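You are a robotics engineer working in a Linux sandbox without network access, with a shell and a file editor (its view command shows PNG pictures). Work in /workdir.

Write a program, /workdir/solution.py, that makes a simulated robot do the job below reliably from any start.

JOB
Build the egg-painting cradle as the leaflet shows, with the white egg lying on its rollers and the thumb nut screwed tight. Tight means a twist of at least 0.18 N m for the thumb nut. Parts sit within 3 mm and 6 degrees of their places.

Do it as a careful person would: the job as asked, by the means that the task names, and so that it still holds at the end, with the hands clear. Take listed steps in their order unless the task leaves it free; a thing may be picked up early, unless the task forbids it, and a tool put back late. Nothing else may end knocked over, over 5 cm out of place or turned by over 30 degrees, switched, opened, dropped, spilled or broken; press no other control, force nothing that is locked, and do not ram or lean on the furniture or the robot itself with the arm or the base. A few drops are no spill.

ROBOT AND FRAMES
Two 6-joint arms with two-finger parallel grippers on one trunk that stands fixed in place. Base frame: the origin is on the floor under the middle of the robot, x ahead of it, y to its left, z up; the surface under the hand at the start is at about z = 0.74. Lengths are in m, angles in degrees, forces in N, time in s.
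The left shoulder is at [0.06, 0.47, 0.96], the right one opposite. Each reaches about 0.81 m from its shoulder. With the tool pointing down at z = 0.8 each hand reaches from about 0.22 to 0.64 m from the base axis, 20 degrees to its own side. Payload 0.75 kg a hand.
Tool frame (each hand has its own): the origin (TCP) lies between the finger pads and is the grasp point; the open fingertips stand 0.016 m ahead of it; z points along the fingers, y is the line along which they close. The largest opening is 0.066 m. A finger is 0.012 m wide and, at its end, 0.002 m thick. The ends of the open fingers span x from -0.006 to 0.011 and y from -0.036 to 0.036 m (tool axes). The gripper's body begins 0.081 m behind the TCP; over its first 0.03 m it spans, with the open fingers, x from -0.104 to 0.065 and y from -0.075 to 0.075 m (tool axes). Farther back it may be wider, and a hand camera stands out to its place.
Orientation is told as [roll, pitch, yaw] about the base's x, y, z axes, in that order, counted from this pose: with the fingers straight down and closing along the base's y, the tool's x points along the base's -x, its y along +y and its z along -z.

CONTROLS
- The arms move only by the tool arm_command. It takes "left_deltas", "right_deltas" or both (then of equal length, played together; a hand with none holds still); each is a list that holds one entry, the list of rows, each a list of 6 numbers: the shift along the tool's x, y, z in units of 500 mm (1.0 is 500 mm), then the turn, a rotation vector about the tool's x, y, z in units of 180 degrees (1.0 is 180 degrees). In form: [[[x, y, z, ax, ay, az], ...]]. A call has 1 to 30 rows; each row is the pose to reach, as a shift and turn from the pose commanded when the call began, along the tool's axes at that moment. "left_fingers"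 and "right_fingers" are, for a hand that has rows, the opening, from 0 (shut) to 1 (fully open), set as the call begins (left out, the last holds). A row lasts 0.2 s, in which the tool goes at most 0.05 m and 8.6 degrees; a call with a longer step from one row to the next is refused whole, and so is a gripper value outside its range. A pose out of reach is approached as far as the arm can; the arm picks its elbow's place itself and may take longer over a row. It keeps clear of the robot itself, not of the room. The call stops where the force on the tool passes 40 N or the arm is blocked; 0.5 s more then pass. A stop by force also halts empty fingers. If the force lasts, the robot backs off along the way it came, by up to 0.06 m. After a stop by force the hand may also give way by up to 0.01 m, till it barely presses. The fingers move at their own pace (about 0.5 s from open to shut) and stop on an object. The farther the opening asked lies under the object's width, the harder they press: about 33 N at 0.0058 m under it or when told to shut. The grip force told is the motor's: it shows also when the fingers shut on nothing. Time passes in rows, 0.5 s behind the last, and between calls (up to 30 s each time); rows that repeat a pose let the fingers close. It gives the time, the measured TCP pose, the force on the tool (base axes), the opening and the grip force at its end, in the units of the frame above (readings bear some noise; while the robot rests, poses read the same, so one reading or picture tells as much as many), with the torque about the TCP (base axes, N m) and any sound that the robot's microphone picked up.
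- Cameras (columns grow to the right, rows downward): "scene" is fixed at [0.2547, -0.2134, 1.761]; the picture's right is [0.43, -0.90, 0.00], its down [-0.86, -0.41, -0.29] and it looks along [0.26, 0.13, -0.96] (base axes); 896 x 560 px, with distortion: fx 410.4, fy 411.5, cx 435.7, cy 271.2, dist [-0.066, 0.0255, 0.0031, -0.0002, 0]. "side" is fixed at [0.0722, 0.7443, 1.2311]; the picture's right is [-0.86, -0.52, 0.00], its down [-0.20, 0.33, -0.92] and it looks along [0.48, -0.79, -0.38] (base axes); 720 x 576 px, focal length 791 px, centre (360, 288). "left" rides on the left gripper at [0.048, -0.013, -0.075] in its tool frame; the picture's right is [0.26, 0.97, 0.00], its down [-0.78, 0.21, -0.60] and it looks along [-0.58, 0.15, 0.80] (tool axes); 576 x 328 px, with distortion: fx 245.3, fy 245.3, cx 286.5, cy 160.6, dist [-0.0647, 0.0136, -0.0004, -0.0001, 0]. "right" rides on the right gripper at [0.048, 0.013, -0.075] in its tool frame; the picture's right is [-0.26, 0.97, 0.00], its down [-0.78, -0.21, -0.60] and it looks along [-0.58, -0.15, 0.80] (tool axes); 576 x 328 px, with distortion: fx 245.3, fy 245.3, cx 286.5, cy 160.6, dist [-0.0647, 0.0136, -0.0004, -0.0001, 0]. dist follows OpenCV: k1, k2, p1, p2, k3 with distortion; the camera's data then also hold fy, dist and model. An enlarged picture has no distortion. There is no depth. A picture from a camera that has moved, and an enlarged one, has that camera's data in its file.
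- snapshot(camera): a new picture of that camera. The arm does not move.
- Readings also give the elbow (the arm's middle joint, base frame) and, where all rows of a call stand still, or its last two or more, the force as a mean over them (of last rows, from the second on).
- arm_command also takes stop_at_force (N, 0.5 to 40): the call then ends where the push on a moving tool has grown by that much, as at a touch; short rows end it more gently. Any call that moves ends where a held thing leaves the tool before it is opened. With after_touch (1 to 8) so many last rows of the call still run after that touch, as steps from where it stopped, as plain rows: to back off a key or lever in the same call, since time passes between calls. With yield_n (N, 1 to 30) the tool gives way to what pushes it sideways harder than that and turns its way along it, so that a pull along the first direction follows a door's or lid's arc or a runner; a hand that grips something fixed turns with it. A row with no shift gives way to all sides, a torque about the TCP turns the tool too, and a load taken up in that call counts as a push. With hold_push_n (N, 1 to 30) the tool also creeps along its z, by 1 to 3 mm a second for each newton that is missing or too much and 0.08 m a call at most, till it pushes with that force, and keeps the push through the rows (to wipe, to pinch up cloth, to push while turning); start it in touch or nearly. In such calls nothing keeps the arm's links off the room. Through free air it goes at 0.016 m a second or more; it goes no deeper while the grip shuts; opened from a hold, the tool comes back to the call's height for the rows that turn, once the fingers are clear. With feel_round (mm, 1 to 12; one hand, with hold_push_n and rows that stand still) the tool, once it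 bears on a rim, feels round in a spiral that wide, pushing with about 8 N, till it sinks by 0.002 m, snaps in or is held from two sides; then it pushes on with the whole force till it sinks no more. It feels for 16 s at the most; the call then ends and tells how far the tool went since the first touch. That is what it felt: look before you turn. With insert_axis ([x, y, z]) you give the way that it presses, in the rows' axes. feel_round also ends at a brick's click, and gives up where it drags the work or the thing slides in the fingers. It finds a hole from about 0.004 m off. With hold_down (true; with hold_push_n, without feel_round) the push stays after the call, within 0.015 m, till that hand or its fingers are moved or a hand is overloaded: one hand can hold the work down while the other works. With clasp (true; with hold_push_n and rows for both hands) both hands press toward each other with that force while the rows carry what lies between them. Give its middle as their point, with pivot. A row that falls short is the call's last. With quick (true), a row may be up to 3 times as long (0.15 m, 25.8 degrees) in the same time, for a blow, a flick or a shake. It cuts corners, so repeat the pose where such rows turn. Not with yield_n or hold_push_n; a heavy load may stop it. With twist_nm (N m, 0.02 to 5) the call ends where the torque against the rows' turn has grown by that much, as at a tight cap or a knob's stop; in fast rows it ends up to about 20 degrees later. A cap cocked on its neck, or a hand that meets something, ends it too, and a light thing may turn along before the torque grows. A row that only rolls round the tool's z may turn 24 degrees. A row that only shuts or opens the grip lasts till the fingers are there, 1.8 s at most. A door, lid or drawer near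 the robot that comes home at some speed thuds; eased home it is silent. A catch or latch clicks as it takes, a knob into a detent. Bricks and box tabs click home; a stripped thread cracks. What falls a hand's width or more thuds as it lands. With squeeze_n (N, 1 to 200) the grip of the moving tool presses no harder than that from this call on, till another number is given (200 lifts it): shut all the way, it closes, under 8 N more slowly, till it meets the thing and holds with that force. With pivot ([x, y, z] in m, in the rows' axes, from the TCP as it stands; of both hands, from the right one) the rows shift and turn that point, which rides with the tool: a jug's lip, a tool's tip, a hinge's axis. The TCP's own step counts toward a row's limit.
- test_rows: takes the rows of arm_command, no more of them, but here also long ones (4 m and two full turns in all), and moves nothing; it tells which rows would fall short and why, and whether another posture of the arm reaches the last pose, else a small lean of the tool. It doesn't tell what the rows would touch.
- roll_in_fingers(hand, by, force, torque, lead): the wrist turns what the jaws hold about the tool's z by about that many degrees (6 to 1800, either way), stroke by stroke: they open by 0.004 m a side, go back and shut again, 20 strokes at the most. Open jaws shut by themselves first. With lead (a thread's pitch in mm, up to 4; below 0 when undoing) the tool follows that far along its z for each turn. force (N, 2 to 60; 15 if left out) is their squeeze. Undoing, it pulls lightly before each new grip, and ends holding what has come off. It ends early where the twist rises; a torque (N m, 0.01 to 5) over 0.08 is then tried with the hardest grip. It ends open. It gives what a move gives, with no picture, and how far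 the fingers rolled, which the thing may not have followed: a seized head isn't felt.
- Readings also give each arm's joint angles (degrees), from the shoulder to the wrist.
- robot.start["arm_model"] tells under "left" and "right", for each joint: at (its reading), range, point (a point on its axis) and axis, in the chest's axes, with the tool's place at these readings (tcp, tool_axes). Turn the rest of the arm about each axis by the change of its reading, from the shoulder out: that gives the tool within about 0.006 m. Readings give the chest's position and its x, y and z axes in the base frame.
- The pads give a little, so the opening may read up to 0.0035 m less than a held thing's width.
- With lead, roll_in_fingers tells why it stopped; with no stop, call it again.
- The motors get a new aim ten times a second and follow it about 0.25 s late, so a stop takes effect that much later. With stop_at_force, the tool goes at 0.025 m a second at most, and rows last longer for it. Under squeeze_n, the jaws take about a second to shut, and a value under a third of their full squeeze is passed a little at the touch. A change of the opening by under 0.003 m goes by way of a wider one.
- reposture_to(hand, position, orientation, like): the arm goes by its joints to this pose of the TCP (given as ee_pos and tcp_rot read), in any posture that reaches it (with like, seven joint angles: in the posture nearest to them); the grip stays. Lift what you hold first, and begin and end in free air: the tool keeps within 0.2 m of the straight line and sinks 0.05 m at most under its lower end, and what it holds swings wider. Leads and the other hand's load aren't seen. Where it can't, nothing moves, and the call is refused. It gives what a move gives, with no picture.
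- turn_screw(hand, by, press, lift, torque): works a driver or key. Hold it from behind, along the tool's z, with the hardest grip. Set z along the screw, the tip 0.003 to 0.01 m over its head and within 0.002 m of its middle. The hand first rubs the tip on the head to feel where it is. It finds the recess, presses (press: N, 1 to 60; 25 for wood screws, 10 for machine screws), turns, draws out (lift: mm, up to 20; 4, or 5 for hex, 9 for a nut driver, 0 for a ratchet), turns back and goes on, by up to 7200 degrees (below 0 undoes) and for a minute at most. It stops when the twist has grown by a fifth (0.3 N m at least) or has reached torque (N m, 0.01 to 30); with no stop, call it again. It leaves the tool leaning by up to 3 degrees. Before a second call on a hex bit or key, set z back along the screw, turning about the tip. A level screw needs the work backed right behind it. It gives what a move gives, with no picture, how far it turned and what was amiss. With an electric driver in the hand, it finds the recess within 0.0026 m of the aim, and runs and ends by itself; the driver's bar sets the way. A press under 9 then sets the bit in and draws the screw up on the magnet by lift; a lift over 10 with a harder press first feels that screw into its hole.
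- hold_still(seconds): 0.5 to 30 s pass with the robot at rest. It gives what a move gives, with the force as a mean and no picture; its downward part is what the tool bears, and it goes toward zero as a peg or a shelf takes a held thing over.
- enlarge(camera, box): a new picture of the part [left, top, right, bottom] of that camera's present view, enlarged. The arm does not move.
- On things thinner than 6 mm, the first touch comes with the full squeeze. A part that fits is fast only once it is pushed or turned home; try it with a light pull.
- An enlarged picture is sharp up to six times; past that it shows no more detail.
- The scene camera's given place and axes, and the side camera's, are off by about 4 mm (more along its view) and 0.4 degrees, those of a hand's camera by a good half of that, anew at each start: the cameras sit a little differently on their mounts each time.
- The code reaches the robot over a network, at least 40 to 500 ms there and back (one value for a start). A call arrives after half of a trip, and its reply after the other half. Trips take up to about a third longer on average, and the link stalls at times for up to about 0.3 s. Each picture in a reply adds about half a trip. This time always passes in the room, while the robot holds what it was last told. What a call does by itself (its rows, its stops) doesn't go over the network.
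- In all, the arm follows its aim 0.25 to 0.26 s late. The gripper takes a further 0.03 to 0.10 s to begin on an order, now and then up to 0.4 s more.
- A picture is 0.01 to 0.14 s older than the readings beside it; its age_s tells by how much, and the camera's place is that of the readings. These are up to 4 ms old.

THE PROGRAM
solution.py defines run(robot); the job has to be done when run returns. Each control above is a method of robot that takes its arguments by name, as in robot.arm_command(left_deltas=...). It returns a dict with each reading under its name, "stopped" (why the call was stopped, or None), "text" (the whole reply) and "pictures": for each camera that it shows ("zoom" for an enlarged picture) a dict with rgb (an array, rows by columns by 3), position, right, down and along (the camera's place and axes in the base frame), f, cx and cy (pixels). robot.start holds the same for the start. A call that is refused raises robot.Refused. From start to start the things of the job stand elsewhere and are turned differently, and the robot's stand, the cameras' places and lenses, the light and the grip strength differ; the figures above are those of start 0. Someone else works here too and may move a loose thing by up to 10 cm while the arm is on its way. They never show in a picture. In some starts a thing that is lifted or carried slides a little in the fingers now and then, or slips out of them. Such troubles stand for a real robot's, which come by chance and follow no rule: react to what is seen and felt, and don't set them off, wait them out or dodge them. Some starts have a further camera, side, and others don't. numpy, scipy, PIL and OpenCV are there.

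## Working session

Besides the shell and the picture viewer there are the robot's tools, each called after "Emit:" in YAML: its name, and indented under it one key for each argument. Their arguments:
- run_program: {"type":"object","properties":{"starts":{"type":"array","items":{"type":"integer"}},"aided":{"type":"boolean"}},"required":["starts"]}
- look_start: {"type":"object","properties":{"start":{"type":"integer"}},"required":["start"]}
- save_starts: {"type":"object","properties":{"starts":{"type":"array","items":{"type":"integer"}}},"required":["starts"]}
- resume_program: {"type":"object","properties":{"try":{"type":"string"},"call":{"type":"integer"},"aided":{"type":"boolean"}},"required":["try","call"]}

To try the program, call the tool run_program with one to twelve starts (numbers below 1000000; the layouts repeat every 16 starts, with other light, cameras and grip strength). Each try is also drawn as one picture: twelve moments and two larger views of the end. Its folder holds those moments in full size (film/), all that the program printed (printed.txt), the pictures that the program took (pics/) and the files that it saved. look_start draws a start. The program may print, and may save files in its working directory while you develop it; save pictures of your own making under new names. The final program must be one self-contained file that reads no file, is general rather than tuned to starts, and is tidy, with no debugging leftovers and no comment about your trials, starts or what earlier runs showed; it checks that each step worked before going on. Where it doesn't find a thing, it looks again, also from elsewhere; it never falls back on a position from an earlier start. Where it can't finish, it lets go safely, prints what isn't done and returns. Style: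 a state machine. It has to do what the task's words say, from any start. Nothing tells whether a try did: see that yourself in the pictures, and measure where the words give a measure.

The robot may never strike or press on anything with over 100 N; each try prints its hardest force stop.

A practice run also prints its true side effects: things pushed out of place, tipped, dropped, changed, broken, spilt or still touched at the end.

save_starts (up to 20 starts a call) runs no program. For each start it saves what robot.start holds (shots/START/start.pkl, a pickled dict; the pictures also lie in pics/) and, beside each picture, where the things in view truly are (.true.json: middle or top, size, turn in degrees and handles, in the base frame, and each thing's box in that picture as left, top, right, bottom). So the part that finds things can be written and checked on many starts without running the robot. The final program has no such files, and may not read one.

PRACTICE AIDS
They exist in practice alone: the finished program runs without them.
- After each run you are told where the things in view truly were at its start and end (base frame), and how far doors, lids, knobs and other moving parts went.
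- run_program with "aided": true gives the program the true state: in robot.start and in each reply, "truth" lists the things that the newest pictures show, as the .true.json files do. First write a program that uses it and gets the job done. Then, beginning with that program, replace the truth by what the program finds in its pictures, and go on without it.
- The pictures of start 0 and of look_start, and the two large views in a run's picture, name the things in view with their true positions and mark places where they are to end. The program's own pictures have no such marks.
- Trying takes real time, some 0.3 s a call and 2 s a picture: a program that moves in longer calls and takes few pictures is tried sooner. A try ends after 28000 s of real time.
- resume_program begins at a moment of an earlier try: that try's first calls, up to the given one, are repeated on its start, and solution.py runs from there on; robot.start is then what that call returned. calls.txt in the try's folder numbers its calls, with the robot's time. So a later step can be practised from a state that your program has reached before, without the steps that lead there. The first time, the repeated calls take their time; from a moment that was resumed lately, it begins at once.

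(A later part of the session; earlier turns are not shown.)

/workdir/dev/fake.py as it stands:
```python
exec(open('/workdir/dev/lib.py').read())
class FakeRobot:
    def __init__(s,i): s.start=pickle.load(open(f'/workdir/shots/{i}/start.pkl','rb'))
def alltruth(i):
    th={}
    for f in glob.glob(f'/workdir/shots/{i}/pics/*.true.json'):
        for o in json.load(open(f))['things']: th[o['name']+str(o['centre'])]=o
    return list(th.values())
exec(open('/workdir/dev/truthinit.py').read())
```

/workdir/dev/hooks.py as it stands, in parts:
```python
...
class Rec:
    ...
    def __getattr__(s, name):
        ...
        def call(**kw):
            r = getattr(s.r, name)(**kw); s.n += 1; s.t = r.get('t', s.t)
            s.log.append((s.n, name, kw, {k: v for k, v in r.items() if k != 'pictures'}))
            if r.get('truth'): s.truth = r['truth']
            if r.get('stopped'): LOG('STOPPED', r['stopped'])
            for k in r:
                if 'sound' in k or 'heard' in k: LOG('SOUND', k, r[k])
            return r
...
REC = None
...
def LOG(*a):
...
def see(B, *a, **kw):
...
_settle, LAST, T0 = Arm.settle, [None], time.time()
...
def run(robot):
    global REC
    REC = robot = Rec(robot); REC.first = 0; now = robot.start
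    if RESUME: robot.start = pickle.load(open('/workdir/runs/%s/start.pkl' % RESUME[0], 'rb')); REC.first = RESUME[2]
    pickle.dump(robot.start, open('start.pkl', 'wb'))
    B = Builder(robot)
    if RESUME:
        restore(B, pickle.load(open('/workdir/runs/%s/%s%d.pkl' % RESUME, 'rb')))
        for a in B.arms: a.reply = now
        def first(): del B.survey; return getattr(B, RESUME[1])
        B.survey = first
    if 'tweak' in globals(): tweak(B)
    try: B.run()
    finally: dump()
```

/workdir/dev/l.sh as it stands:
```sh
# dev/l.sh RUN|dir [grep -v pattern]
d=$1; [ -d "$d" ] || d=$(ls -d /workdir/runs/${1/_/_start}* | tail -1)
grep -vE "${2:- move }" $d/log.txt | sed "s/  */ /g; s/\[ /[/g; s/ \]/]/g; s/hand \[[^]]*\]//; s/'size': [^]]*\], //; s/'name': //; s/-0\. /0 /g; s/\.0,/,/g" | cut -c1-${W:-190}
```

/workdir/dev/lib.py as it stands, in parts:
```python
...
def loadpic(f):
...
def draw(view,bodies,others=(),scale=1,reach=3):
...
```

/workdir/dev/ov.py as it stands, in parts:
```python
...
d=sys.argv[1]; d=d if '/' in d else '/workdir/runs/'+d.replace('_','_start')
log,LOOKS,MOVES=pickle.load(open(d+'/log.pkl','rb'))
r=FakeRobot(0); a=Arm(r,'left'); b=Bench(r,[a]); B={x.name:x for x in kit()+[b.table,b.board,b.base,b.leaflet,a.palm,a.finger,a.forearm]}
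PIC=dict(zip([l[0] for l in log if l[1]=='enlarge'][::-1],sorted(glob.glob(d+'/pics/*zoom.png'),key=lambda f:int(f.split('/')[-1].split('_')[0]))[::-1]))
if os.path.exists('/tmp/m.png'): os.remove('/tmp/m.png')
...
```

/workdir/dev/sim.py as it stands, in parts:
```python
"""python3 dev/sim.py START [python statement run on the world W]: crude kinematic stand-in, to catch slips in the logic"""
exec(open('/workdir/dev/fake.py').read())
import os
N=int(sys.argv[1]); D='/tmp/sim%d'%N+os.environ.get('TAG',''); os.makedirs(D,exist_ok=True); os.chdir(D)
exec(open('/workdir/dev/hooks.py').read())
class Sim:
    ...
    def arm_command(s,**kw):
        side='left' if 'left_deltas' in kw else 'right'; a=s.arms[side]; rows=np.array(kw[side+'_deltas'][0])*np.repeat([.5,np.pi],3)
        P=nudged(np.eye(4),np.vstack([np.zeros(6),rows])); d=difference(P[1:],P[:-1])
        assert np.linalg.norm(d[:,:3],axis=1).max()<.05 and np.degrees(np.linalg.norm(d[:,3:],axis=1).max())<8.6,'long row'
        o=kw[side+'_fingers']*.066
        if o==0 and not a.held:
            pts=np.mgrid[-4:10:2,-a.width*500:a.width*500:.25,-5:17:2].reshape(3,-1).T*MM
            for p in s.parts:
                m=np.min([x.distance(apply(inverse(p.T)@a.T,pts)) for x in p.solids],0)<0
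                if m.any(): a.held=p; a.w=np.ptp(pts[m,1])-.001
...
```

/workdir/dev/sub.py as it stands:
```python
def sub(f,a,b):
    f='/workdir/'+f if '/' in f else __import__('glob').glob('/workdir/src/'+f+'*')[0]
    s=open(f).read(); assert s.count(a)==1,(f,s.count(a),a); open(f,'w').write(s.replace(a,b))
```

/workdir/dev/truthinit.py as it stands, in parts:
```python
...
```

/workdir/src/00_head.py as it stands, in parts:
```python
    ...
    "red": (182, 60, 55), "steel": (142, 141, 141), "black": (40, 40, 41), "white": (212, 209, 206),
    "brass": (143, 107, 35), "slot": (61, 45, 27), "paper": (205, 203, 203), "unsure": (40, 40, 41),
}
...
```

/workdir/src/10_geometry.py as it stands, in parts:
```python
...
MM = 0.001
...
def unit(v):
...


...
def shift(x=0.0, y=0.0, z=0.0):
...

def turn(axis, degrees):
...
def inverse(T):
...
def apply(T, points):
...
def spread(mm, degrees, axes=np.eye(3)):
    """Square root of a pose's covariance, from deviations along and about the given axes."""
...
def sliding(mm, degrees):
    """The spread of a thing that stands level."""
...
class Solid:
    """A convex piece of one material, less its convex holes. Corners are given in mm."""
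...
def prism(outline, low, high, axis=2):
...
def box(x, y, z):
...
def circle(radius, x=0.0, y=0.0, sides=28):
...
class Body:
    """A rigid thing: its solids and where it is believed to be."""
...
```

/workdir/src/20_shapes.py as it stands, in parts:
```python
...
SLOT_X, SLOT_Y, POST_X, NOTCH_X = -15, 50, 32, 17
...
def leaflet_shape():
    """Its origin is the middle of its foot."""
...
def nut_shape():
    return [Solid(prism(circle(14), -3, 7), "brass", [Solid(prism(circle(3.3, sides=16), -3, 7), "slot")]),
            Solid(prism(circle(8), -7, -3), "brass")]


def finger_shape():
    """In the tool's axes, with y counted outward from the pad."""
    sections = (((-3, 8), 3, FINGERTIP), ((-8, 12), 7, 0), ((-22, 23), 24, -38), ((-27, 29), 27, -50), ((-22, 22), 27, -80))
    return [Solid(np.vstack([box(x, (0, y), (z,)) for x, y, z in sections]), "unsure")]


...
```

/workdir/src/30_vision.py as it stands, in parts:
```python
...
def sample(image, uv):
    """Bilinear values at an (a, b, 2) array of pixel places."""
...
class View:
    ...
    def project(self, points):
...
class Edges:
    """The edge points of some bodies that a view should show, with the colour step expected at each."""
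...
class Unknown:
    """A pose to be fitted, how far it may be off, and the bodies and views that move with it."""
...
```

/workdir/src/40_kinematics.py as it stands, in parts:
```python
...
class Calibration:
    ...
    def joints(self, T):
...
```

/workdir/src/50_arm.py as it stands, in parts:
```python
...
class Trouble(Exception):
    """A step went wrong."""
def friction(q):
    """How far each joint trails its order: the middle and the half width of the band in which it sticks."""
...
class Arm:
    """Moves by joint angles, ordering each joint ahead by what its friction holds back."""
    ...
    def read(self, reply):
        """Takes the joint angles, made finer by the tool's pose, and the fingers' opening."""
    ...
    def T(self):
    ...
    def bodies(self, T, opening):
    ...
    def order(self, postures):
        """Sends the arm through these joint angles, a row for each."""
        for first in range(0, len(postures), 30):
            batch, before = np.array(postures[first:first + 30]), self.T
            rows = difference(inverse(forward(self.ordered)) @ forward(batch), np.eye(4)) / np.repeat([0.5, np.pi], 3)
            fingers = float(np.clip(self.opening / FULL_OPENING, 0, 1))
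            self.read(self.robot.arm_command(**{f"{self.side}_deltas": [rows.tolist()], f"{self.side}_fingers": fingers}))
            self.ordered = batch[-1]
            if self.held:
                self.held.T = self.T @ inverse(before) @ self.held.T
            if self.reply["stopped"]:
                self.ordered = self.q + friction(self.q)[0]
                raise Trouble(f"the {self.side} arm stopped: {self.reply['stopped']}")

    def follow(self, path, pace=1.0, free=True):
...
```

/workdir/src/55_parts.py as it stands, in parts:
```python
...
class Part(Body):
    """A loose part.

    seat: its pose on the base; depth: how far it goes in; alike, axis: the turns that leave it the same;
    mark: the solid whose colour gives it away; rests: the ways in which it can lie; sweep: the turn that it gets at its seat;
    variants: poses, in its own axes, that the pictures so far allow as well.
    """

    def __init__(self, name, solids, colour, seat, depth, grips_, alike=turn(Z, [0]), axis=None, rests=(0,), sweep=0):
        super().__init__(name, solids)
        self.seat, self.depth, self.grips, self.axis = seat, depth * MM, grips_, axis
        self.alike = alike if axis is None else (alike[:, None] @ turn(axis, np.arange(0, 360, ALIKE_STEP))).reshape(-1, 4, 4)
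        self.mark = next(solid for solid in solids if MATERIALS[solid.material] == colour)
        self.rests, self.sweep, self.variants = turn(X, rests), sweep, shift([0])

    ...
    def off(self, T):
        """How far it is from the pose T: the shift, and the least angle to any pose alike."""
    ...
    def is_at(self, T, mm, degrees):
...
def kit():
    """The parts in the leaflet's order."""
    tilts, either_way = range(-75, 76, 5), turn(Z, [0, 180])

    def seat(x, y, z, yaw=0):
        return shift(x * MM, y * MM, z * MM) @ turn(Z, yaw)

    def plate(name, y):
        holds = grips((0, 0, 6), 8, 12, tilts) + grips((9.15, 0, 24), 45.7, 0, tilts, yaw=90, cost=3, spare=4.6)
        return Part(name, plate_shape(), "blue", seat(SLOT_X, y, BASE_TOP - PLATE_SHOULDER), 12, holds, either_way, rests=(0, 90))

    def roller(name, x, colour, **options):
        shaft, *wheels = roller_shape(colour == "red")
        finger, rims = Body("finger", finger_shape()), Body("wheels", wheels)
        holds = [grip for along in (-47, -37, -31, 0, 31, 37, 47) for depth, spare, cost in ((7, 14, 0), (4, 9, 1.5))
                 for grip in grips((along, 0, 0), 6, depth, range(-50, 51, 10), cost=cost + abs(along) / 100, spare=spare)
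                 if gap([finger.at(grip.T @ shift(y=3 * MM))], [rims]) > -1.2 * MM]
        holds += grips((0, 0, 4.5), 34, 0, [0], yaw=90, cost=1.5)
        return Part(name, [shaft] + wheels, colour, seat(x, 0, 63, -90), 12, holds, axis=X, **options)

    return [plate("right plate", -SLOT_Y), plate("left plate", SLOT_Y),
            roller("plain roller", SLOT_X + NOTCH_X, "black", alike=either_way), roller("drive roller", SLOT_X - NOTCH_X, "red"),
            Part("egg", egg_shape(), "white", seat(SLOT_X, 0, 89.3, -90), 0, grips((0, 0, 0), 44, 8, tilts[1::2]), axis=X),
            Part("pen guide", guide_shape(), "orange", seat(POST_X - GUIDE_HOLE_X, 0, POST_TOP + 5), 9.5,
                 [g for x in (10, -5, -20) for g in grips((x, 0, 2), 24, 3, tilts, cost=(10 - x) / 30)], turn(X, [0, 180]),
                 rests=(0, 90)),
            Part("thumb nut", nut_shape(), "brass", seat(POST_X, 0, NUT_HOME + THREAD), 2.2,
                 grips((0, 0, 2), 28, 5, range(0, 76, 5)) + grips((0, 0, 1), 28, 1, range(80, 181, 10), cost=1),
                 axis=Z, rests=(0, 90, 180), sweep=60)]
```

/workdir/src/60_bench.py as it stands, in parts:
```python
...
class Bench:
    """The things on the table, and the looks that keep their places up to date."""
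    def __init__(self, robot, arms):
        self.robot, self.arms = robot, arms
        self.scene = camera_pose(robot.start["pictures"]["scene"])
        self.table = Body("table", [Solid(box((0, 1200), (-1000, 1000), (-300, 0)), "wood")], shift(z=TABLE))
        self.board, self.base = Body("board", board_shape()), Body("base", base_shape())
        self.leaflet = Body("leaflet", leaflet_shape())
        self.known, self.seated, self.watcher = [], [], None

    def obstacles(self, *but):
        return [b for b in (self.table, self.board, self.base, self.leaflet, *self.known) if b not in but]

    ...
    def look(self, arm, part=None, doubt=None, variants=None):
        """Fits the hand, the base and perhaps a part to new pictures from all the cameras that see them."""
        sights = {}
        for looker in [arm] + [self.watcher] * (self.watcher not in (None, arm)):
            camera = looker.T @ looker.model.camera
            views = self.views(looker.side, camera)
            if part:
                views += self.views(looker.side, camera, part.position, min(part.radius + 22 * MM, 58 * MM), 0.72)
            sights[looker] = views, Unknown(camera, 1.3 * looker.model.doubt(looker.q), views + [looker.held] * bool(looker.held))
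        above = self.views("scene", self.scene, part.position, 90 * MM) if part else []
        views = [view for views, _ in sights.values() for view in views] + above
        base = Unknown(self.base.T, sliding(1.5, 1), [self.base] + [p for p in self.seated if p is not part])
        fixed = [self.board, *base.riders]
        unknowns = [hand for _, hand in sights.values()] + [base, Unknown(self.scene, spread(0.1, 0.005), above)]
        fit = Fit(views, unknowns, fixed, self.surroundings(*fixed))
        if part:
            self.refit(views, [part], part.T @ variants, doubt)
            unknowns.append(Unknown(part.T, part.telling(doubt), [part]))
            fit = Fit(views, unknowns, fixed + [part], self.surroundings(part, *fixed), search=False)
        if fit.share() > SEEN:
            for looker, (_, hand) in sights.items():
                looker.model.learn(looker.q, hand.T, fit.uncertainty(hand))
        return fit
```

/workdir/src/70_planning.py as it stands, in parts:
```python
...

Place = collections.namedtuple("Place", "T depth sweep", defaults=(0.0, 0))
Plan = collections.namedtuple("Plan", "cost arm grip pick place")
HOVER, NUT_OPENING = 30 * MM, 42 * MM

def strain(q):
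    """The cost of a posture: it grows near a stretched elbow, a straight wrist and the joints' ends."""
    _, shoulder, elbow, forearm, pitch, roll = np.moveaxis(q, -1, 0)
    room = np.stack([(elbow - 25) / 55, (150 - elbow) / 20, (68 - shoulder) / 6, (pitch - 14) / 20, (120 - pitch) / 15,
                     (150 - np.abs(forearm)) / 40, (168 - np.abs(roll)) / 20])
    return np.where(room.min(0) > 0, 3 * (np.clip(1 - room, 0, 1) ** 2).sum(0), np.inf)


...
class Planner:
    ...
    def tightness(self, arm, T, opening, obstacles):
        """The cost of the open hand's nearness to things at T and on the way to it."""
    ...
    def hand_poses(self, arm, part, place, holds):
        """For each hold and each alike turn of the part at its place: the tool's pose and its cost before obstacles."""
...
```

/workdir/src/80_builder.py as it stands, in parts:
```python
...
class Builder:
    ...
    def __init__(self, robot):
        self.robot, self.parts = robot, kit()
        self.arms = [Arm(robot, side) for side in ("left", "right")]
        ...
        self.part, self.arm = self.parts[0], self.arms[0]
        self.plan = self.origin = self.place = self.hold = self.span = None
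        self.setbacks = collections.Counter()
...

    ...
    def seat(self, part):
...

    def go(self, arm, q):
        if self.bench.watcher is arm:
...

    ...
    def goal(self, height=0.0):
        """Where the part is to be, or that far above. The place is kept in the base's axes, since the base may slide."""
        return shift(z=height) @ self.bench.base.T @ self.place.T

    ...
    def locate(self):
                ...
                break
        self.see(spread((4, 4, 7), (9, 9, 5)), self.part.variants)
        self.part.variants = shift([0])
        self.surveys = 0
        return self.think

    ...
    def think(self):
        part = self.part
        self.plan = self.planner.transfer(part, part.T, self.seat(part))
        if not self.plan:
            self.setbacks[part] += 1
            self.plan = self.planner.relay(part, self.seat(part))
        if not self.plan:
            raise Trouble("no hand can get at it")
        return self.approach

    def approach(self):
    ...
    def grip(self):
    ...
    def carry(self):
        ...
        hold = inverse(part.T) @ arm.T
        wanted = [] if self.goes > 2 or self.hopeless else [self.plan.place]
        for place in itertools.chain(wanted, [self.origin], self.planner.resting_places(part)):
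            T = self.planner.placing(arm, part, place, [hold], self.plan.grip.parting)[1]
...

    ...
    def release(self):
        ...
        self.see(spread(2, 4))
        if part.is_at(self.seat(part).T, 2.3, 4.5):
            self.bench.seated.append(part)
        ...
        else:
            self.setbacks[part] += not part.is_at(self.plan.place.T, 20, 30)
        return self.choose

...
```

```bash
cd /workdir && cat > dev/replay.py <<'E'
"""python3 dev/replay.py 019_33 STATE CALL LAST [stmt]: runs the program from a saved state on the recorded replies"""
exec(open('/workdir/dev/fake.py').read())
import os
RUN=sys.argv[1].replace('_','_start',1); d='/workdir/runs/'+RUN; os.makedirs('/tmp/rp',exist_ok=True); os.chdir('/tmp/rp')
log=pickle.load(open(d+'/log.pkl','rb'))[0]
PIC=dict(zip([l[0] for l in log if l[1]=='enlarge'][::-1],sorted(glob.glob(d+'/pics/*zoom.png'),key=lambda f:int(f.split('/')[-1].split('_')[0]))[::-1]))
exec(open('/workdir/dev/hooks.py').read())
class End(BaseException): pass
class Replay:
    class Refused(Exception): pass
    def __init__(s): s.start=pickle.load(open(d+'/start.pkl','rb')); s.n=int(sys.argv[3]); s.start={**s.start,**([l[3] for l in log[:s.n] if l[1]=='arm_command'] or [{}])[-1]}
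    def next(s,ok):
        while s.n<int(sys.argv[4]):
            s.n+=1
            if ok(log[s.n-1]): REC.n=s.n-1; return dict(log[s.n-1][3])
        raise End
    def arm_command(s,**kw):
        key='left_deltas' if 'left_deltas' in kw else 'right_deltas'
        if s.n<len(log) and key not in log[s.n][2] and s.n<int(sys.argv[4]): REC.n-=1; return dict([l[3] for l in log[:s.n] if l[1]=='arm_command'][-1])
        r=s.next(lambda l:key in l[2])
        while len(kw[key][0])<30 and len(log[s.n-1][2][key][0])==30 and key in log[s.n][2]: r=s.next(lambda l:True)
        return r
    def enlarge(s,camera,box):
        r=s.next(lambda l:l[2].get('camera')==camera); r['pictures']={'zoom':loadpic(PIC[s.n])}; return r
RESUME=(RUN,sys.argv[2],int(sys.argv[3]))
if len(sys.argv)>5: exec(sys.argv[5])
try: run(Replay())
except End: pass
os.system('rm -f pics; ln -s %s/pics pics; bash /workdir/dev/l.sh /tmp/rp'%d)
E
python3 - <<'E'
exec(open('/workdir/dev/sub.py').read())
sub('20','''    return [Solid(prism(circle(14), -3, 7), "brass", [Solid(prism(circle(3.3, sides=16), -3, 7), "slot")]),
            Solid(prism(circle(8), -7, -3), "brass")]
''','''    return [Solid(prism(circle(radius), *ends), "brass", [Solid(prism(circle(3.3, sides=16), *ends), "slot")])
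            for radius, ends in ((14, (-3, 7)), (8, (-7, -3)))]
''')
sub('20','''def finger_shape():''','''def deck_shape():
    """The plate on which the arms stand, in the robot's axes."""
    return [Solid(box((-200, 195), (-600, 600), (700, 830)), "unsure")]


def finger_shape():''')
sub('60','''        self.leaflet = Body("leaflet", leaflet_shape())
''','''        self.leaflet, self.deck = Body("leaflet", leaflet_shape()), Body("deck", deck_shape())
''')
sub('60','(self.table, self.board, self.base, self.leaflet, *self.known)','(self.table, self.deck, self.board, self.base, self.leaflet, *self.known)')
sub('60','''        base = Unknown(self.base.T, sliding(1.5, 1), [self.base] + [p for p in self.seated if p is not part])
''','''        at_hand = np.linalg.norm((arm.T - self.base.T)[:2, 3]) < 0.12
        base = Unknown(self.base.T, sliding(1.5, 1) if at_hand else sliding(0.2, 0.15),
                       [self.base] + [p for p in self.seated if p is not part])
''')
sub('50','''            if self.reply["stopped"]:
                self.ordered = self.q + friction(self.q)[0]
                raise Trouble(f"the {self.side} arm stopped: {self.reply['stopped']}")
''','''            if self.reply["stopped"] or "out of reach" in self.reply["text"] or np.abs(self.q - self.ordered).max() > 12:
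                self.ordered = self.q + friction(self.q)[0]
                raise Trouble(f"the {self.side} arm stopped: {self.reply['stopped'] or 'it fell short'}")
''')
sub('55','''    variants: poses, in its own axes, that the pictures so far allow as well.
''','''    double: the pose, in its own axes, that is most easily mistaken for the true one; variants: all that the pictures allow.
''')
sub('55','axis=None, rests=(0,), sweep=0):','axis=None, rests=(0,), sweep=0,\n                 double=turn(Z, 180)):')
sub('55','self.rests, self.sweep, self.variants = turn(X, rests), sweep, shift([0])','self.rests, self.sweep, self.double, self.variants = turn(X, rests), sweep, double, shift([0])')
sub('55','rests=(0, 90, 180), sweep=60)','rests=(0, 90, 180), sweep=60, double=shift(z=4 * MM) @ turn(X, 180))')
sub('80','''        self.see(spread((4, 4, 7), (9, 9, 5)), self.part.variants)
        self.part.variants = shift([0])
''','''        part = self.part
        views = self.see(spread((4, 4, 7), (9, 9, 5)), part.variants).views
        self.bench.refit(views, [part], [part.T, part.T @ part.double], spread(1, 2))
        part.variants = shift([0])
''')
sub('80','''            raise Trouble("no hand can get at it")
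''','''            raise Trouble("no hand can get at it")
        self.planned_base = self.bench.base.T
''')
sub('80','''self.plan = self.origin =''','''self.plan = self.planned_base = self.origin =''')
sub('80','''        wanted = [] if self.goes > 2 or self.hopeless else [self.plan.place]
''','''        wanted = [] if self.goes > 2 or self.hopeless else [self.planned_place()]
''')
sub('80','''    def go(self, arm, q):''','''    def planned_place(self):
        """The plan's place, moved as the base has moved since."""
        return self.plan.place._replace(T=self.bench.base.T @ inverse(self.planned_base) @ self.plan.place.T)

    def go(self, arm, q):''')
E
cat >> dev/hooks.py <<'E'
_refit = Bench.refit
def refit(s, views, bodies, poses, *a):
    r = _refit(s, views, bodies, poses, *a)
    if 1 < len(poses) < 9 and bodies[0] in s.known: LOG('refit', bodies[0].name, *['%.2f/%.0f/%.1f' % (sh, bodies[0].off(T)[1], T[2, 3] * 1e3) for sh, T in r])
    return r
Bench.refit = refit
E
export OPENBLAS_NUM_THREADS=1; python3 dev/replay.py 019_38 choose 461 467; python3 dev/replay.py 019_33 choose 857 863;  python3 dev/replay.py 019_38 choose 296 301; grep -n 'locate egg' runs/019_start33/log.txt
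```

```text
0 0 STATE choose pen guide cpu 1 wall 0
0 0 STATE locate thumb nut cpu 1 wall 0
467 790 refit thumb nut 0.80/0/747.4 0.79/180/751.3
467 790 look right  board 0.99 base 0.00 [0 0. 0.] thumb nut 0.81 [-0.45 0.01 4.6 0.93 0.51 0.]
467 790 off [-120.44 -294.75 -141.53] 0.1 w 66.0 vs truth [6.97 -3.92 0.37] -14
467 790 refit thumb nut 0.81/0/747.4 0.79/180/751.3
467 790 STATE think thumb nut cpu 2 wall 1
467 790 plan 0.52 right [-1. 32. 119. 47. 47. -142.] w 28 [0.57 0. -0.82] [529.41 -73.17 888.9]
467 790 STATE approach thumb nut cpu 2 wall 1
0 0 STATE choose pen guide cpu 1 wall 0
0 0 STATE locate thumb nut cpu 1 wall 0
863 1413 refit thumb nut 0.62/0/745.0 0.63/180/749.0
863 1413 look left  board 0.99 base 0.52 [0.25 0.09 -0.09] thumb nut 0.81 [-0.26 0.01 3.37 0.78 -0.47 0.]
863 1413 off [-212.77 10.21 -142.37] 0.2 w 66.0 vs truth [-7.99 -3.56 -0.47] 81
863 1413 refit thumb nut 0.82/0/746.5 0.79/180/750.5
863 1413 STATE think thumb nut cpu 2 wall 2
863 1413 plan 1.59 left [-73. 49. 82. 53. 54. -120.] w 28 [0.64 0. -0.77] [562.78 25.23 888.9]
863 1413 STATE approach thumb nut cpu 2 wall 2
0 0 STATE choose drive roller cpu 1 wall 0
0 0 STATE locate egg cpu 1 wall 0
298 520 TROUBLE the left arm stopped: it fell short
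298 520 STATE recover egg cpu 1 wall 1
298 520 STATE survey egg cpu 1 wall 1
298 520 TROUBLE the left arm stopped: it fell short
298 520 STATE recover egg cpu 1 wall 1
298 520 STATE survey egg cpu 1 wall 1
298 520 TROUBLE the left arm stopped: it fell short
298 520 STATE recover egg cpu 1 wall 1
298 520 STATE survey egg cpu 1 wall 1
298 520 TROUBLE the left arm stopped: it fell short
298 520 STATE recover egg cpu 2 wall 1
298 520 STATE survey egg cpu 2 wall 1
298 520 TROUBLE the left arm stopped: it fell short
298 520 STATE recover egg cpu 2 wall 1
298 520 STATE survey egg cpu 2 wall 1
298 520 TROUBLE the left arm stopped: it fell short
298 520 STATE recover egg cpu 2 wall 1
298 520 STATE survey egg cpu 2 wall 1
298 520 TROUBLE the left arm stopped: it fell short
298 520 STATE recover egg cpu 2 wall 2
298 520 STATE survey egg cpu 2 wall 2
298 520 TROUBLE the left arm stopped: it fell short
298 520 STATE recover egg cpu 2 wall 2
298 520 STATE leave egg cpu 2 wall 2
298 520 TROUBLE the left arm stopped: it fell short
298 520 STATE recover egg cpu 2 wall 2
298 520 STATE leave egg cpu 2 wall 2
298 520 TROUBLE the left arm stopped: it fell short
298 520 STATE let_go egg cpu 2 wall 2
298 520 STATE recover egg cpu 2 wall 2
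298 520 STATE leave egg cpu 2 wall 2
298 520 TROUBLE the left arm stopped: it fell short
298 520 STATE let_go egg cpu 3 wall 2
298 520 STATE recover egg cpu 3 wall 2
298 520 STATE leave egg cpu 3 wall 2
298 520 TROUBLE the left arm stopped: it fell short
egg: the left arm stopped: it fell short
egg: the left arm stopped: it fell short
egg: the left arm stopped: it fell short
egg: the left arm stopped: it fell short
egg: the left arm stopped: it fell short
egg: the left arm stopped: it fell short
egg: the left arm stopped: it fell short
egg: the left arm stopped: it fell short
egg: the left arm stopped: it fell short
egg: the left arm stopped: it fell short
egg: the left arm stopped: it fell short
egg: the left arm stopped: it fell short
Not done: the egg isn't in its place; the pen guide isn't in its place; the thumb nut isn't in its place; the thumb nut isn't tight
687:751 1226 STATE locate egg cpu 147 wall 1642
```

```bash
cd /workdir && python3 - <<'E'
s=open('/workdir/dev/replay.py').read()
s=s.replace("RESUME=(RUN","""_order=Arm.order
def order(a,p):
    try: _order(a,p)
    except Trouble: pass
Arm.order=order
_lk=Bench.look; IMS=[]
def lk(*a,**k):
    fit=_lk(*a,**k); IMS[:]=[draw(v,fit.bodies,fit.others,400/v.size[1])[:400,:700] for v in fit.views]; return fit
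Bench.look=lk
RESUME=(RUN""").replace("os.system('rm -f pics; ln -s %s/pics pics; bash /workdir/dev/l.sh /tmp/rp'%d)","""os.system('bash /workdir/dev/l.sh /tmp/rp | head -40')
IMS=[np.pad(i,((0,400-i.shape[0]),(0,700-i.shape[1]),(0,0))) for i in IMS]; IMS+=[0*IMS[0]]*(len(IMS)%2)
cv2.imwrite('/tmp/m.png',np.vstack([np.hstack(IMS[i:i+2]) for i in range(0,len(IMS),2)]))""")
open('/workdir/dev/replay.py','w').write(s)
E
export OPENBLAS_NUM_THREADS=1;   python3 dev/replay.py 019_38 choose 296 301; python3 dev/replay.py 019_33 choose 751 757; python3 dev/replay.py 019_33 choose 857 863 >/dev/null
```

```text
0 0 STATE choose drive roller cpu 1 wall 0
0 0 STATE locate egg cpu 1 wall 0
301 520 refit egg 0.97/0/767.9 0.40/177/767.8
301 520 look left  board 0.99 base 0.67 [0.41 -0.52 -0.11] egg 0.96 [0.41 1.96 -0.75 0.03 -1.68 -179.55]
301 520 off [-103.53 112.41 -61.33] 174.7 w 66.0 vs truth [6.43 -3.45 -0.03] 0
301 520 refit egg 0.96/0/768.0 0.38/178/768.0
301 520 STATE think egg cpu 2 wall 2
301 520 plan 1.71 right [58. 56. 54. 4. 59. 148.] w 44 [0.17 0. -0.98] [482.96 -73.86 829.3]
301 520 STATE approach egg cpu 3 wall 2
0 0 STATE choose drive roller cpu 1 wall 0
0 0 STATE locate egg cpu 1 wall 0
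757 1242 refit egg 0.90/0/762.1 0.54/177/761.8 0.54/178/761.9
757 1242 look left  board 0.97 base 0.55 [0.07 0. -0.04] egg 0.91 [0.82 0.56 -1.37 0.14 0.09 0.63]
757 1242 off [71.64 326.86 -67.16] 30.1 w 66.0 vs truth [-6.88 -4.16 0.14] 0
757 1242 refit egg 0.90/0/762.1 0.57/179/762.0
757 1242 STATE think egg cpu 3 wall 2
757 1242 plan 1.14 left [-11. 46. 76. -7. 49. 52.] w 44 [0.17 0. -0.98] [515.48 24.98 829.3]
757 1242 STATE approach egg cpu 3 wall 2
```

View /tmp/m.png

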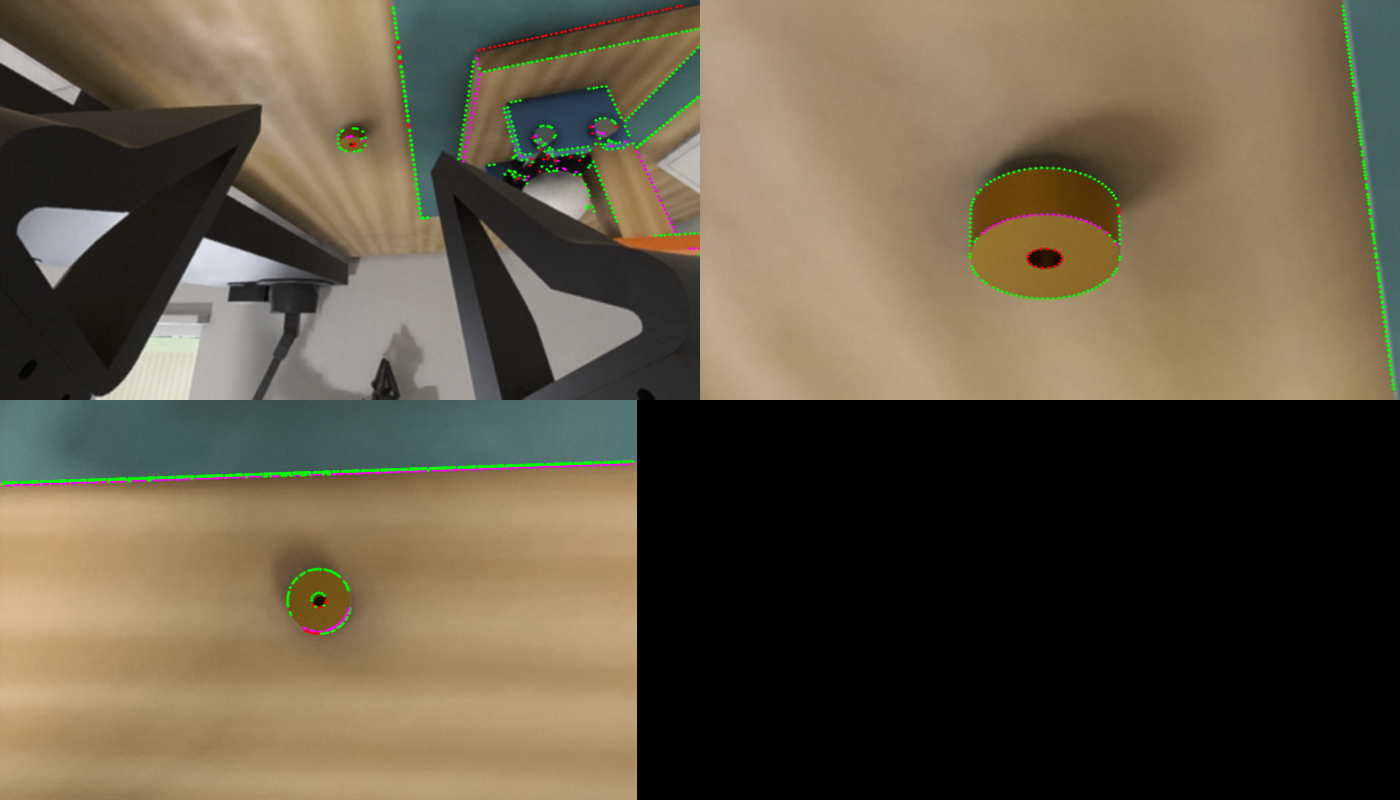

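```bash
cd /workdir && cat > /tmp/x.py <<'E'
_l2=Bench.look
def l2(s,arm,part=None,*a,**k):
    fit=_l2(s,arm,part,*a,**k)
    for v in fit.views:
        e=Edges(v,[part],fit.others); m=np.linalg.norm(apply(inverse(part.T),e.points)[:,:2],axis=1)<.004
        if m.sum()>8:
            c=v.project(apply(part.T,[0,0,.007])); dr=unit(e.uv[m]-c); print(*[sample(v.rgb,(e.uv[m]+k*dr)[None])[0].mean(0).round() for k in (-2,2)])
    return fit
Bench.look=l2
E
export OPENBLAS_NUM_THREADS=1; python3 dev/replay.py 019_38 choose 461 467 "exec(open('/tmp/x.py').read())" | grep '^\['; python3 dev/replay.py 019_33 choose 857 863 "exec(open('/tmp/x.py').read())" | grep '^\['
```

```text
[35. 15.  1.] [120.  90.  35.]
[42. 29. 14.] [97. 73. 26.]
[33. 14.  1.] [140. 109.  49.]
[51. 36. 18.] [113.  83.  27.]
```

```bash
cd /workdir && python3 - <<'E'
exec(open('/workdir/dev/sub.py').read())
sub('00','"slot": (61, 45, 27), "paper": (205, 203, 203), "unsure"','"slot": (61, 45, 27), "bore": (42, 22, 1), "paper": (205, 203, 203),\n    "unsure"')
sub('20','*ends), "slot")])','*ends), "bore")])')
E
export OPENBLAS_NUM_THREADS=1; python3 dev/replay.py 019_38 choose 461 467 | grep refit; python3 dev/replay.py 019_33 choose 857 863 | grep refit; bash dev/l.sh 019_33 ' move | look | STATE (choose|grip|carry|approach|think)' | awk '$1>30 && $1<860 && ($1<150 || $1>560)' | sed 's/board //; s/cpu.*wall/w/; s/vs truth//' | cut -c1-110
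```

```text
467 790 refit thumb nut 0.86/0/747.4 0.77/180/751.4
467 790 refit thumb nut 0.87/0/747.4 0.78/180/751.4
863 1413 refit thumb nut 0.71/0/745.1 0.62/180/749.0
863 1413 refit thumb nut 0.86/0/746.4 0.80/180/750.4
34 120 STATE locate right plate w 117
38 127 off [65.62 204.76 -5.39] 0.2 w 66.0  [-7.74 -4.42 0.61] 90
38 127 plan 3.03 left [-40. 46. 93. 104. 28. -131.] w 8 [0.82 0. -0.57] [516.65 -24.18 783.]
42 140 off [65.54 204.9 -5.88] 0.2 w 22.1  [-7.66 -4.27 0.12] 90
47 150 shut 6.7 33.1 err [-0.12 0.25 2.03]
50 152 off [65.73 204.04 22.99] 0.7 w 6.7  [-6.24 -4.51 -1.01] 90
57 168 off [1.62 -0.51 37.34] 1.0 w 6.7  [-8.16 -4.87 -0.66] 90
58 173 STATE enter right plate w 184
63 175 off [-1.24 1.03 14.47] 0.3 w 6.7  [-8.13 -4.37 -1.53] 90
69 188 STATE lower right plate w 208
77 194 off [0.31 -0.17 0.23] 0.4 w 6.7  [-8.01 -4.47 -0.77] 90
77 194 STATE release right plate w 225
84 203 off [-0.12 -1.23 1.01] 2.8 w 16.8  [-7.98 -5.71 0.01] 90
84 203 STATE locate left plate w 241
91 224 off [65.85 167.55 -5.39] 2.7 w 66.0  [-5.49 -3.06 0.61] 270
91 224 plan 0.43 left [-30. 42. 83. 29. 32. 130.] w 8 [-0.42 0. -0.91] [516.66 74.4 783.]
97 242 off [64.64 166.25 -5.45] 0.4 w 22.1  [-5.74 -4.34 0.55] 270
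102 252 shut 6.7 32.5 err [0.45 0.8 -2.49]
105 254 off [62.36 165.86 23.1] 1.1 w 6.7  [-7.31 -4.48 0.1] 270
111 266 off [4.68 0.2 32.64] 0.5 w 6.7  [-6.51 -3.39 -1.36] -91
112 272 STATE enter left plate w 297
117 273 off [-2.17 1.44 13.08] 0.6 w 6.7  [-6.26 -4.6 -0.92] 269
128 287 off [-0.89 0.65 12.24] 0.7 w 6.7  [-6.18 -4.5 -0.76] 269
139 302 off [0.27 0.24 14.57] 0.3 w 6.7  [-5.85 -4.85 -0.43] -91
570 942 off [-0.2 1.05 16.71] 0.2 w 6.7  [-7.73 -3.74 -1.29] -90
574 951 STATE lower left plate w 1100
582 958 off [0.36 -0.11 0.07] 0.3 w 6.7  [-7.87 -4.1 -0.93] -90
582 958 STATE release left plate w 1121
590 966 off [-0.12 0.3 0.99] 0.2 w 16.8  [-8.36 -3.71 -0.01] -90
590 966 STATE locate plain roller w 1139
596 982 off [-2.49 -324.49 -51.84] 82.8 w 66.0  [-8.95 -4.54 0.16] 0
596 982 plan 3.55 right [22. 41. 87. -3. 41. 14.] w 6 [0.17 0. -0.98] [532.54 30.95 803.]
600 989 off [-2.42 -324.68 -52.05] 83.1 w 14.9  [-8.88 -4.72 -0.05] 0
603 996 shut 4.6 32.7 err [-0.49 -0.06 0.97]
606 998 off [0.1 -325.83 -20.9] 82.8 w 4.6  [-8.36 -4.88 -0.9] 0
614 1016 off [0.35 1.74 30.93] 0.7 w 4.8  [-8.24 -4.26 -0.07] -1
615 1021 STATE enter plain roller w 1226
620 1023 off [1.88 1.91 16.96] 0.8 w 4.8  [-7.7 -4.19 -2.04] 0
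631 1038 off [-0.74 1.44 16.84] 1.0 w 4.8  [-8.32 -0.58 -0.16] 0
636 1049 STATE lower plain roller w 1296
644 1056 off [0.23 1.18 0.3] 0.7 w 4.8  [-9.32 -1.77 -0.7] 0
644 1056 STATE release plain roller w 1319
652 1063 off [-0.33 0.37 0.63] 0.3 w 14.6  [-7.85 -0.93 -0.37] 0
652 1063 STATE locate drive roller w 1339
659 1084 off [-118.48 -271.26 -51.99] 48.5 w 66.0  [-9.39 -4.06 0.01] -1
659 1084 plan 2.57 right [36. 31. 108. 0 41. -106.] w 6 [0. 0. -1.] [498.34 28.02 803.]
663 1090 off [-118.72 -271.61 -53.32] 49.2 w 19.9  [-9.65 -3.74 -1.32] 0
668 1100 shut 4.8 33.2 err [-2.05 -2.15 -0.8]
671 1103 off [-121.49 -272.37 -26.36] 50.9 w 4.8  [-9.17 -2.36 -6.36] 1
678 1116 off [-117.93 -273.24 -23.83] 47.9 w 4.8  [-8.8 -4.76 -0.83] 0
679 1121 STATE enter drive roller w 1443
684 1123 off [-116.68 -272.77 -50.15] 49.0 w 4.8  [-9.49 -4.3 -0.15] 0
686 1129 STATE lower drive roller w 1459
692 1132 off [-117.88 -271.41 -52.01] 48.8 w 4.8  [-8.85 -4.59 -0.01] -1
692 1132 STATE release drive roller w 1471
699 1139 off [-117.22 -270.71 -52.12] 49.2 w 14.9  [-8.93 -4.06 -0.12] -1
699 1139 STATE locate drive roller w 1483
706 1156 off [-117.72 -270.58 -52.01] 49.2 w 65.8  [-9.09 -4.14 -0.01] 0
706 1156 plan 2.63 right [35. 30. 107. 0. 42. -17.] w 34 [0. 0. -1.] [498.8 29.16 803.]
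710 1163 off [-118.63 -271.09 -51.65] 49.4 w 47.8  [-9.25 -4.62 0.35] -1
714 1172 shut 32.9 33.0 err [-0.22 0.09 0.82]
717 1174 off [-118.37 -270.37 -22.49] 49.0 w 32.9  [-8.81 -4.3 1.51] -1
724 1191 off [0.82 6.95 32.19] 0.4 w 32.9  [-7.45 -3.77 0.19] 0
725 1196 STATE enter drive roller w 1573
730 1198 off [-0.4 1.14 12.82] 0.7 w 32.9  [-7.61 -4.59 -0.18] 0
735 1210 STATE lower drive roller w 1601
744 1218 off [0.25 1.67 1.31] 0.7 w 32.9  [-8.07 -4.1 -0.69] 0
744 1218 STATE release drive roller w 1627
751 1226 off [-0.21 1.36 0.39] 0.3 w 43.0  [-8.67 -4.44 -0.61] 0
751 1226 STATE locate egg w 1642
757 1242 off [71.13 327.05 -67.13] 30.1 w 66.0  [-6.89 -4.17 0.17] 0
757 1242 plan 1.15 left [-11. 46. 76. -7. 49. 52.] w 44 [0.17 0. -0.98] [515.98 24.78 829.3]
761 1248 off [71.22 326.83 -66.91] 30.0 w 57.8  [-6.81 -4.39 0.39] 0
764 1255 shut 42.2 32.7 err [-0.31 0.04 1.55]
767 1257 off [70.66 326.42 -38.13] 29.7 w 42.2  [-7.36 -3.8 0.17] 0
775 1275 off [0.58 1.27 23.66] 2.2 w 42.2  [-8.01 -4.78 -0.04] 2
776 1280 STATE enter egg w 1726
781 1282 off [-0.44 0.67 3.15] 0.7 w 42.2  [-7.57 -4.58 -0.55] 1
785 1293 STATE lower egg w 1752
792 1298 off [0.59 -1.44 0.99] 0.7 w 42.2  [-7.47 -3.78 0.29] 1
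792 1298 STATE release egg w 1770
800 1306 off [0.05 -0.05 0.5] 2.9 w 52.3  [-8.47 -4.12 -0.2] 0
800 1306 STATE locate pen guide w 1786
806 1322 off [-77.67 -159.62 -119.49] 1.0 w 66.0  [-8.8 -4.1 0.51] 89
806 1322 plan 3.72 right [56. 44. 105. -99. 42. 140.] w 24 [0.82 0. -0.57] [552.87 25.53 871.]
811 1334 off [-77.67 -159.62 -119.5] 0.4 w 37.9  [-8.73 -4.04 0.5] 89
816 1345 shut 23.0 32.5 err [-0.39 -0.91 -0.63]
819 1347 off [-78.06 -161.82 -88.39] 0.8 w 23.0  [-9.1 -4.26 0.61] 90
827 1361 off [0.61 -0.65 23.4] 1.7 w 23.0  [-7.92 -4.15 -0.6] 90
828 1366 STATE enter pen guide w 1846
834 1368 off [0.21 0.4 12.24] 0.4 w 23.0  [-7.32 -4.11 -0.76] 90
840 1382 STATE lower pen guide w 1869
849 1388 off [0.25 -0.05 -0.21] 0.7 w 23.0  [-7.18 -3.93 -0.21] 90
849 1388 STATE release pen guide w 1888
857 1398 off [0.34 -0.13 -0.2] 0.6 w 33.1  [-8.12 -4.06 -0.2] 90
857 1398 STATE locate thumb nut w 1906
```

```bash
cd /workdir && cat > /tmp/x.py <<'E'
_pl=Planner.placing
def pl(s,arm,part,place,holds,opening,bound=10.):
    poses,costs=s.hand_poses(arm,part,place,holds); k=np.argsort(costs[0])[:4]; print('hold',holds[0][:3,3]*1e3,holds[0][:3,2],[(round(costs[0,i],1),arm.model.joints(poses[0,i]).round(),round(s.tightness(arm,poses[0,i],opening,s.bench.obstacles(part)),1)) for i in k])
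    return _pl(s,arm,part,place,holds,opening,bound)
Planner.placing=pl
E
export OPENBLAS_NUM_THREADS=1; python3 dev/replay.py 019_33 carry 669 671 "exec(open('/tmp/x.py').read())"; bash dev/l.sh 019_33 XX | awk '$1>=663 && $1<=671'
```

```text
663 1090 look right  board 0.99 base 0.76 [-0.01 0.66 0.] drive roller 0.50 [-0.26 0.32 -1.33 0.4 0.47 0.65]
663 1090 off [-118.72 -271.61 -53.32] 49.2 w 19.9 vs truth [-9.65 -3.74 -1.32] 0
663 1090 STATE grip drive roller cpu 132 wall 1380
664 1094 move right dq [0.01 0.07 -0.11 0.1 -0.07 -0.13] err [0.51 0.71 -0.08] F [1.4, 2, -1.0] w 19.9
665 1096 move right dq [0.02 0.03 0.27 -0.1 -0.37 0.01] err [-0.67 -0.56 -1.17] F [4.5, 2, -0.7] w 19.9
666 1098 move right dq [-0.09 -0.04 0.36 0.22 -0.29 -0.46] err [-1.17 -0.98 -0.92] F [2.2, 3.3, -1.8] w 19.9
667 1099 move right dq [-0.1 -0.08 0.4 0.03 0.06 -0.35] err [-2.03 -2.15 -0.8] F [0.9, 1, -1.6] w 19.9
668 1100 shut 4.8 33.2 err [-2.05 -2.15 -0.8]
669 1103 move right dq [-0.06 -0.45 0.27 0.18 0.07 -0.19] err [-0.73 -0.48 2.13] F [1.2, 1.4, -1.9] w 4.8
669 1103 STATE carry drive roller cpu 132 wall 1398
671 1103 look right  board 0.98 base 0.79 [0.25 0.16 0.03] drive roller 0.63 [-1.77 -0.17 -5.16 5.05 6.04 1.28]
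671 1103 off [-121.49 -272.37 -26.36] 50.9 w 4.8 vs truth [-9.17 -2.36 -6.36] 1Traceback (most recent call last):
    m, n = a.shape[-2:]
    ^^^^
ValueError: not enough values to unpack (expected 2, got 0)

During handling of the above exception, another exception occurred:

Traceback (most recent call last):
  File "/workdir/dev/replay.py", line 36, in <module>
    try: run(Replay())
         ~~~^^^^^^^^^^
  File "<string>", line 122, in run
  File "/workdir/src/80_builder.py", line 24, in run
    state = state()
  File "<string>", line 79, in state
  File "/workdir/src/80_builder.py", line 237, in carry
    wanted = [] if self.goes > 2 or self.hopeless else [self.planned_place()]
                                                        ~~~~~~~~~~~~~~~~~~^^
  File "/workdir/src/80_builder.py", line 46, in planned_place
    return self.plan.place._replace(T=self.bench.base.T @ inverse(self.planned_base) @ self.plan.place.T)
                                                          ~~~~~~~^^^^^^^^^^^^^^^^^^^
  File "/workdir/src/10_geometry.py", line 28, in inverse
    return np.linalg.inv(T)
           ~~~~~~~~~~~~~^^^
numpy.linalg.LinAlgError: 0-dimensional array given. Array must be at least two-dimensional
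```

View /tmp/m.png

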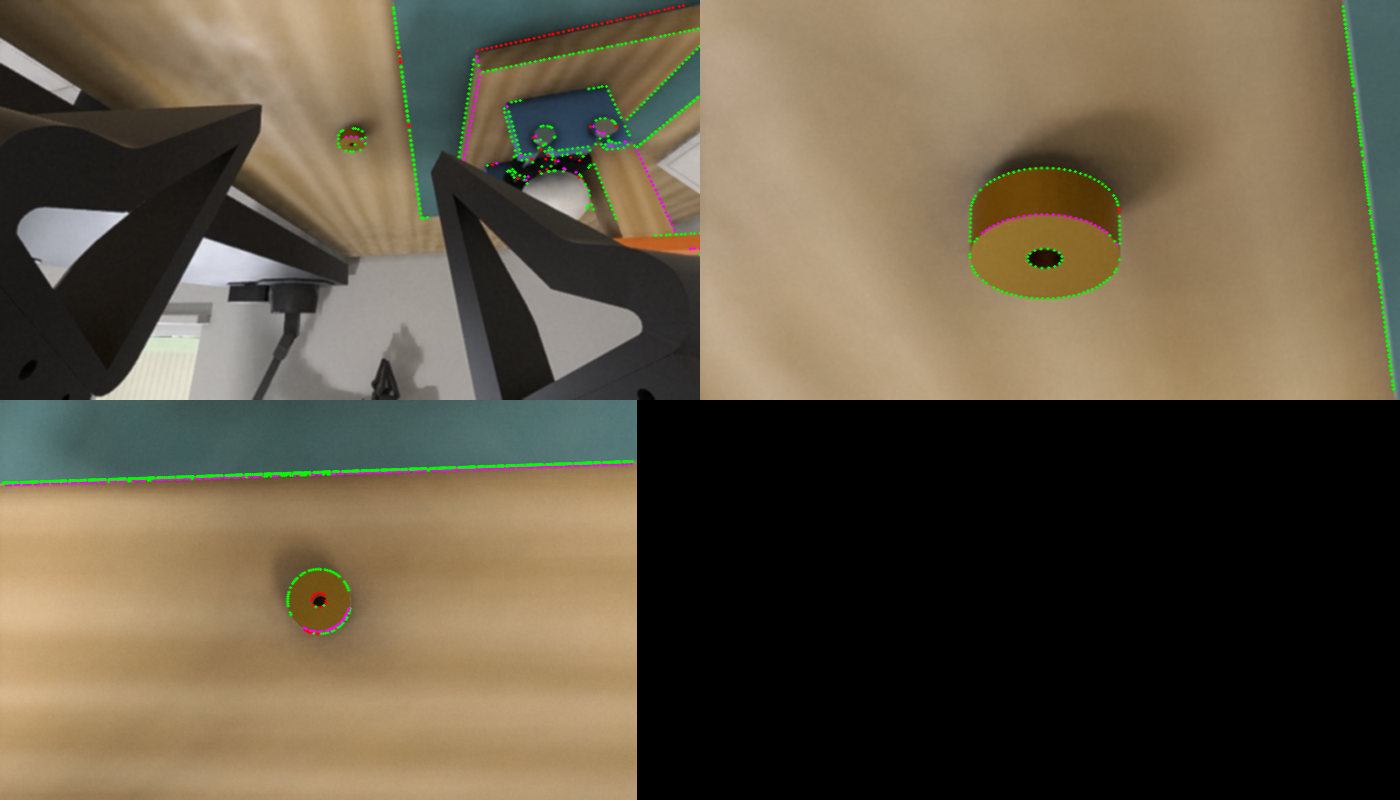

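```bash
cd /workdir && python3 - <<'E'
exec(open('/workdir/dev/sub.py').read())
sub('80','''        self.planned_base = self.bench.base.T
''','''        self.plan = self.plan._replace(place=self.plan.place.moved(inverse(self.bench.base.T)))
''')
sub('80','''self.plan = self.planned_base = self.origin =''','''self.plan = self.origin =''')
sub('80','[self.planned_place()]','[self.plan.place.moved(self.bench.base.T)]')
sub('80','''    def planned_place(self):
        """The plan's place, moved as the base has moved since."""
        return self.plan.place._replace(T=self.bench.base.T @ inverse(self.planned_base) @ self.plan.place.T)

''','')
sub('80','not part.is_at(self.plan.place.T, 20, 30)','not part.is_at(self.bench.base.T @ self.plan.place.T, 20, 30)')
sub('80','The place is kept in the base','Places are kept in the base')
sub('70','''Place = collections.namedtuple("Place", "T depth sweep", defaults=(0.0, 0))
''','')
sub('70','''def strain(q):''','''class Place(collections.namedtuple("Place", "T depth sweep", defaults=(0.0, 0))):
    def moved(self, T):
        return self._replace(T=T @ self.T)


def strain(q):''')
sub('55','seat(SLOT_X, 0, 89.3, -90)','seat(SLOT_X, -0.6, 89.3, -90)')
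sub('80','self.seat(part).T, 2.3, 4.5)','self.seat(part).T, 2.4, 4.8)')
E
cat >> /tmp/x.py <<'E'
def tweak(B): B.plan=B.plan._replace(place=B.plan.place.moved(inverse(B.bench.base.T))); print(B.plan.grip.T[:3,3]*1e3)
E
export OPENBLAS_NUM_THREADS=1; python3 dev/replay.py 019_33 carry 669 671 "exec(open('/tmp/x.py').read())"
```

```text
0 0 STATE carry drive roller cpu 1 wall 1
671 0 look right  board 0.98 base 0.77 [0.01 0. -0.] drive roller 0.67 [-1.85 -0.15 -5.29 5. 5.99 1.29]
671 0 off [-121.31 -272.2 -26.48] 51.0 w 4.8 vs truth [-9.24 -2.33 -6.48] 1
[-2.5 -0.  10. ]
hold [-3.39 -1.58 14.13] [ 0.13 -0.01 -0.99] [(np.float64(inf), array([ 50.,  74.,  11.,  -5., 100., -42.]), np.float64(0.0)), (np.float64(inf), array([ 53.,  74.,  11., -12.,  94., -39.]), np.float64(0.0)), (np.float64(inf), array([ 55.,  75.,  11., -20.,  88., -36.]), np.float64(0.0)), (np.float64(inf), array([ 57.,  76.,  11., -29.,  83., -31.]), np.float64(0.0))]
hold [-3.39 -1.58 14.13] [ 0.13 -0.01 -0.99] [(np.float64(0.0), array([ 39.,  30., 110., -11.,  40., -93.]), np.float64(0.0)), (np.float64(0.1), array([ 40.,  35., 101., -11.,  54., -94.]), np.float64(0.0)), (np.float64(0.2), array([ 41.,  41.,  91., -11.,  68., -95.]), np.float64(0.0)), (np.float64(0.5), array([ 42.,  48.,  80., -12.,  81., -97.]), np.float64(0.0))]
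```

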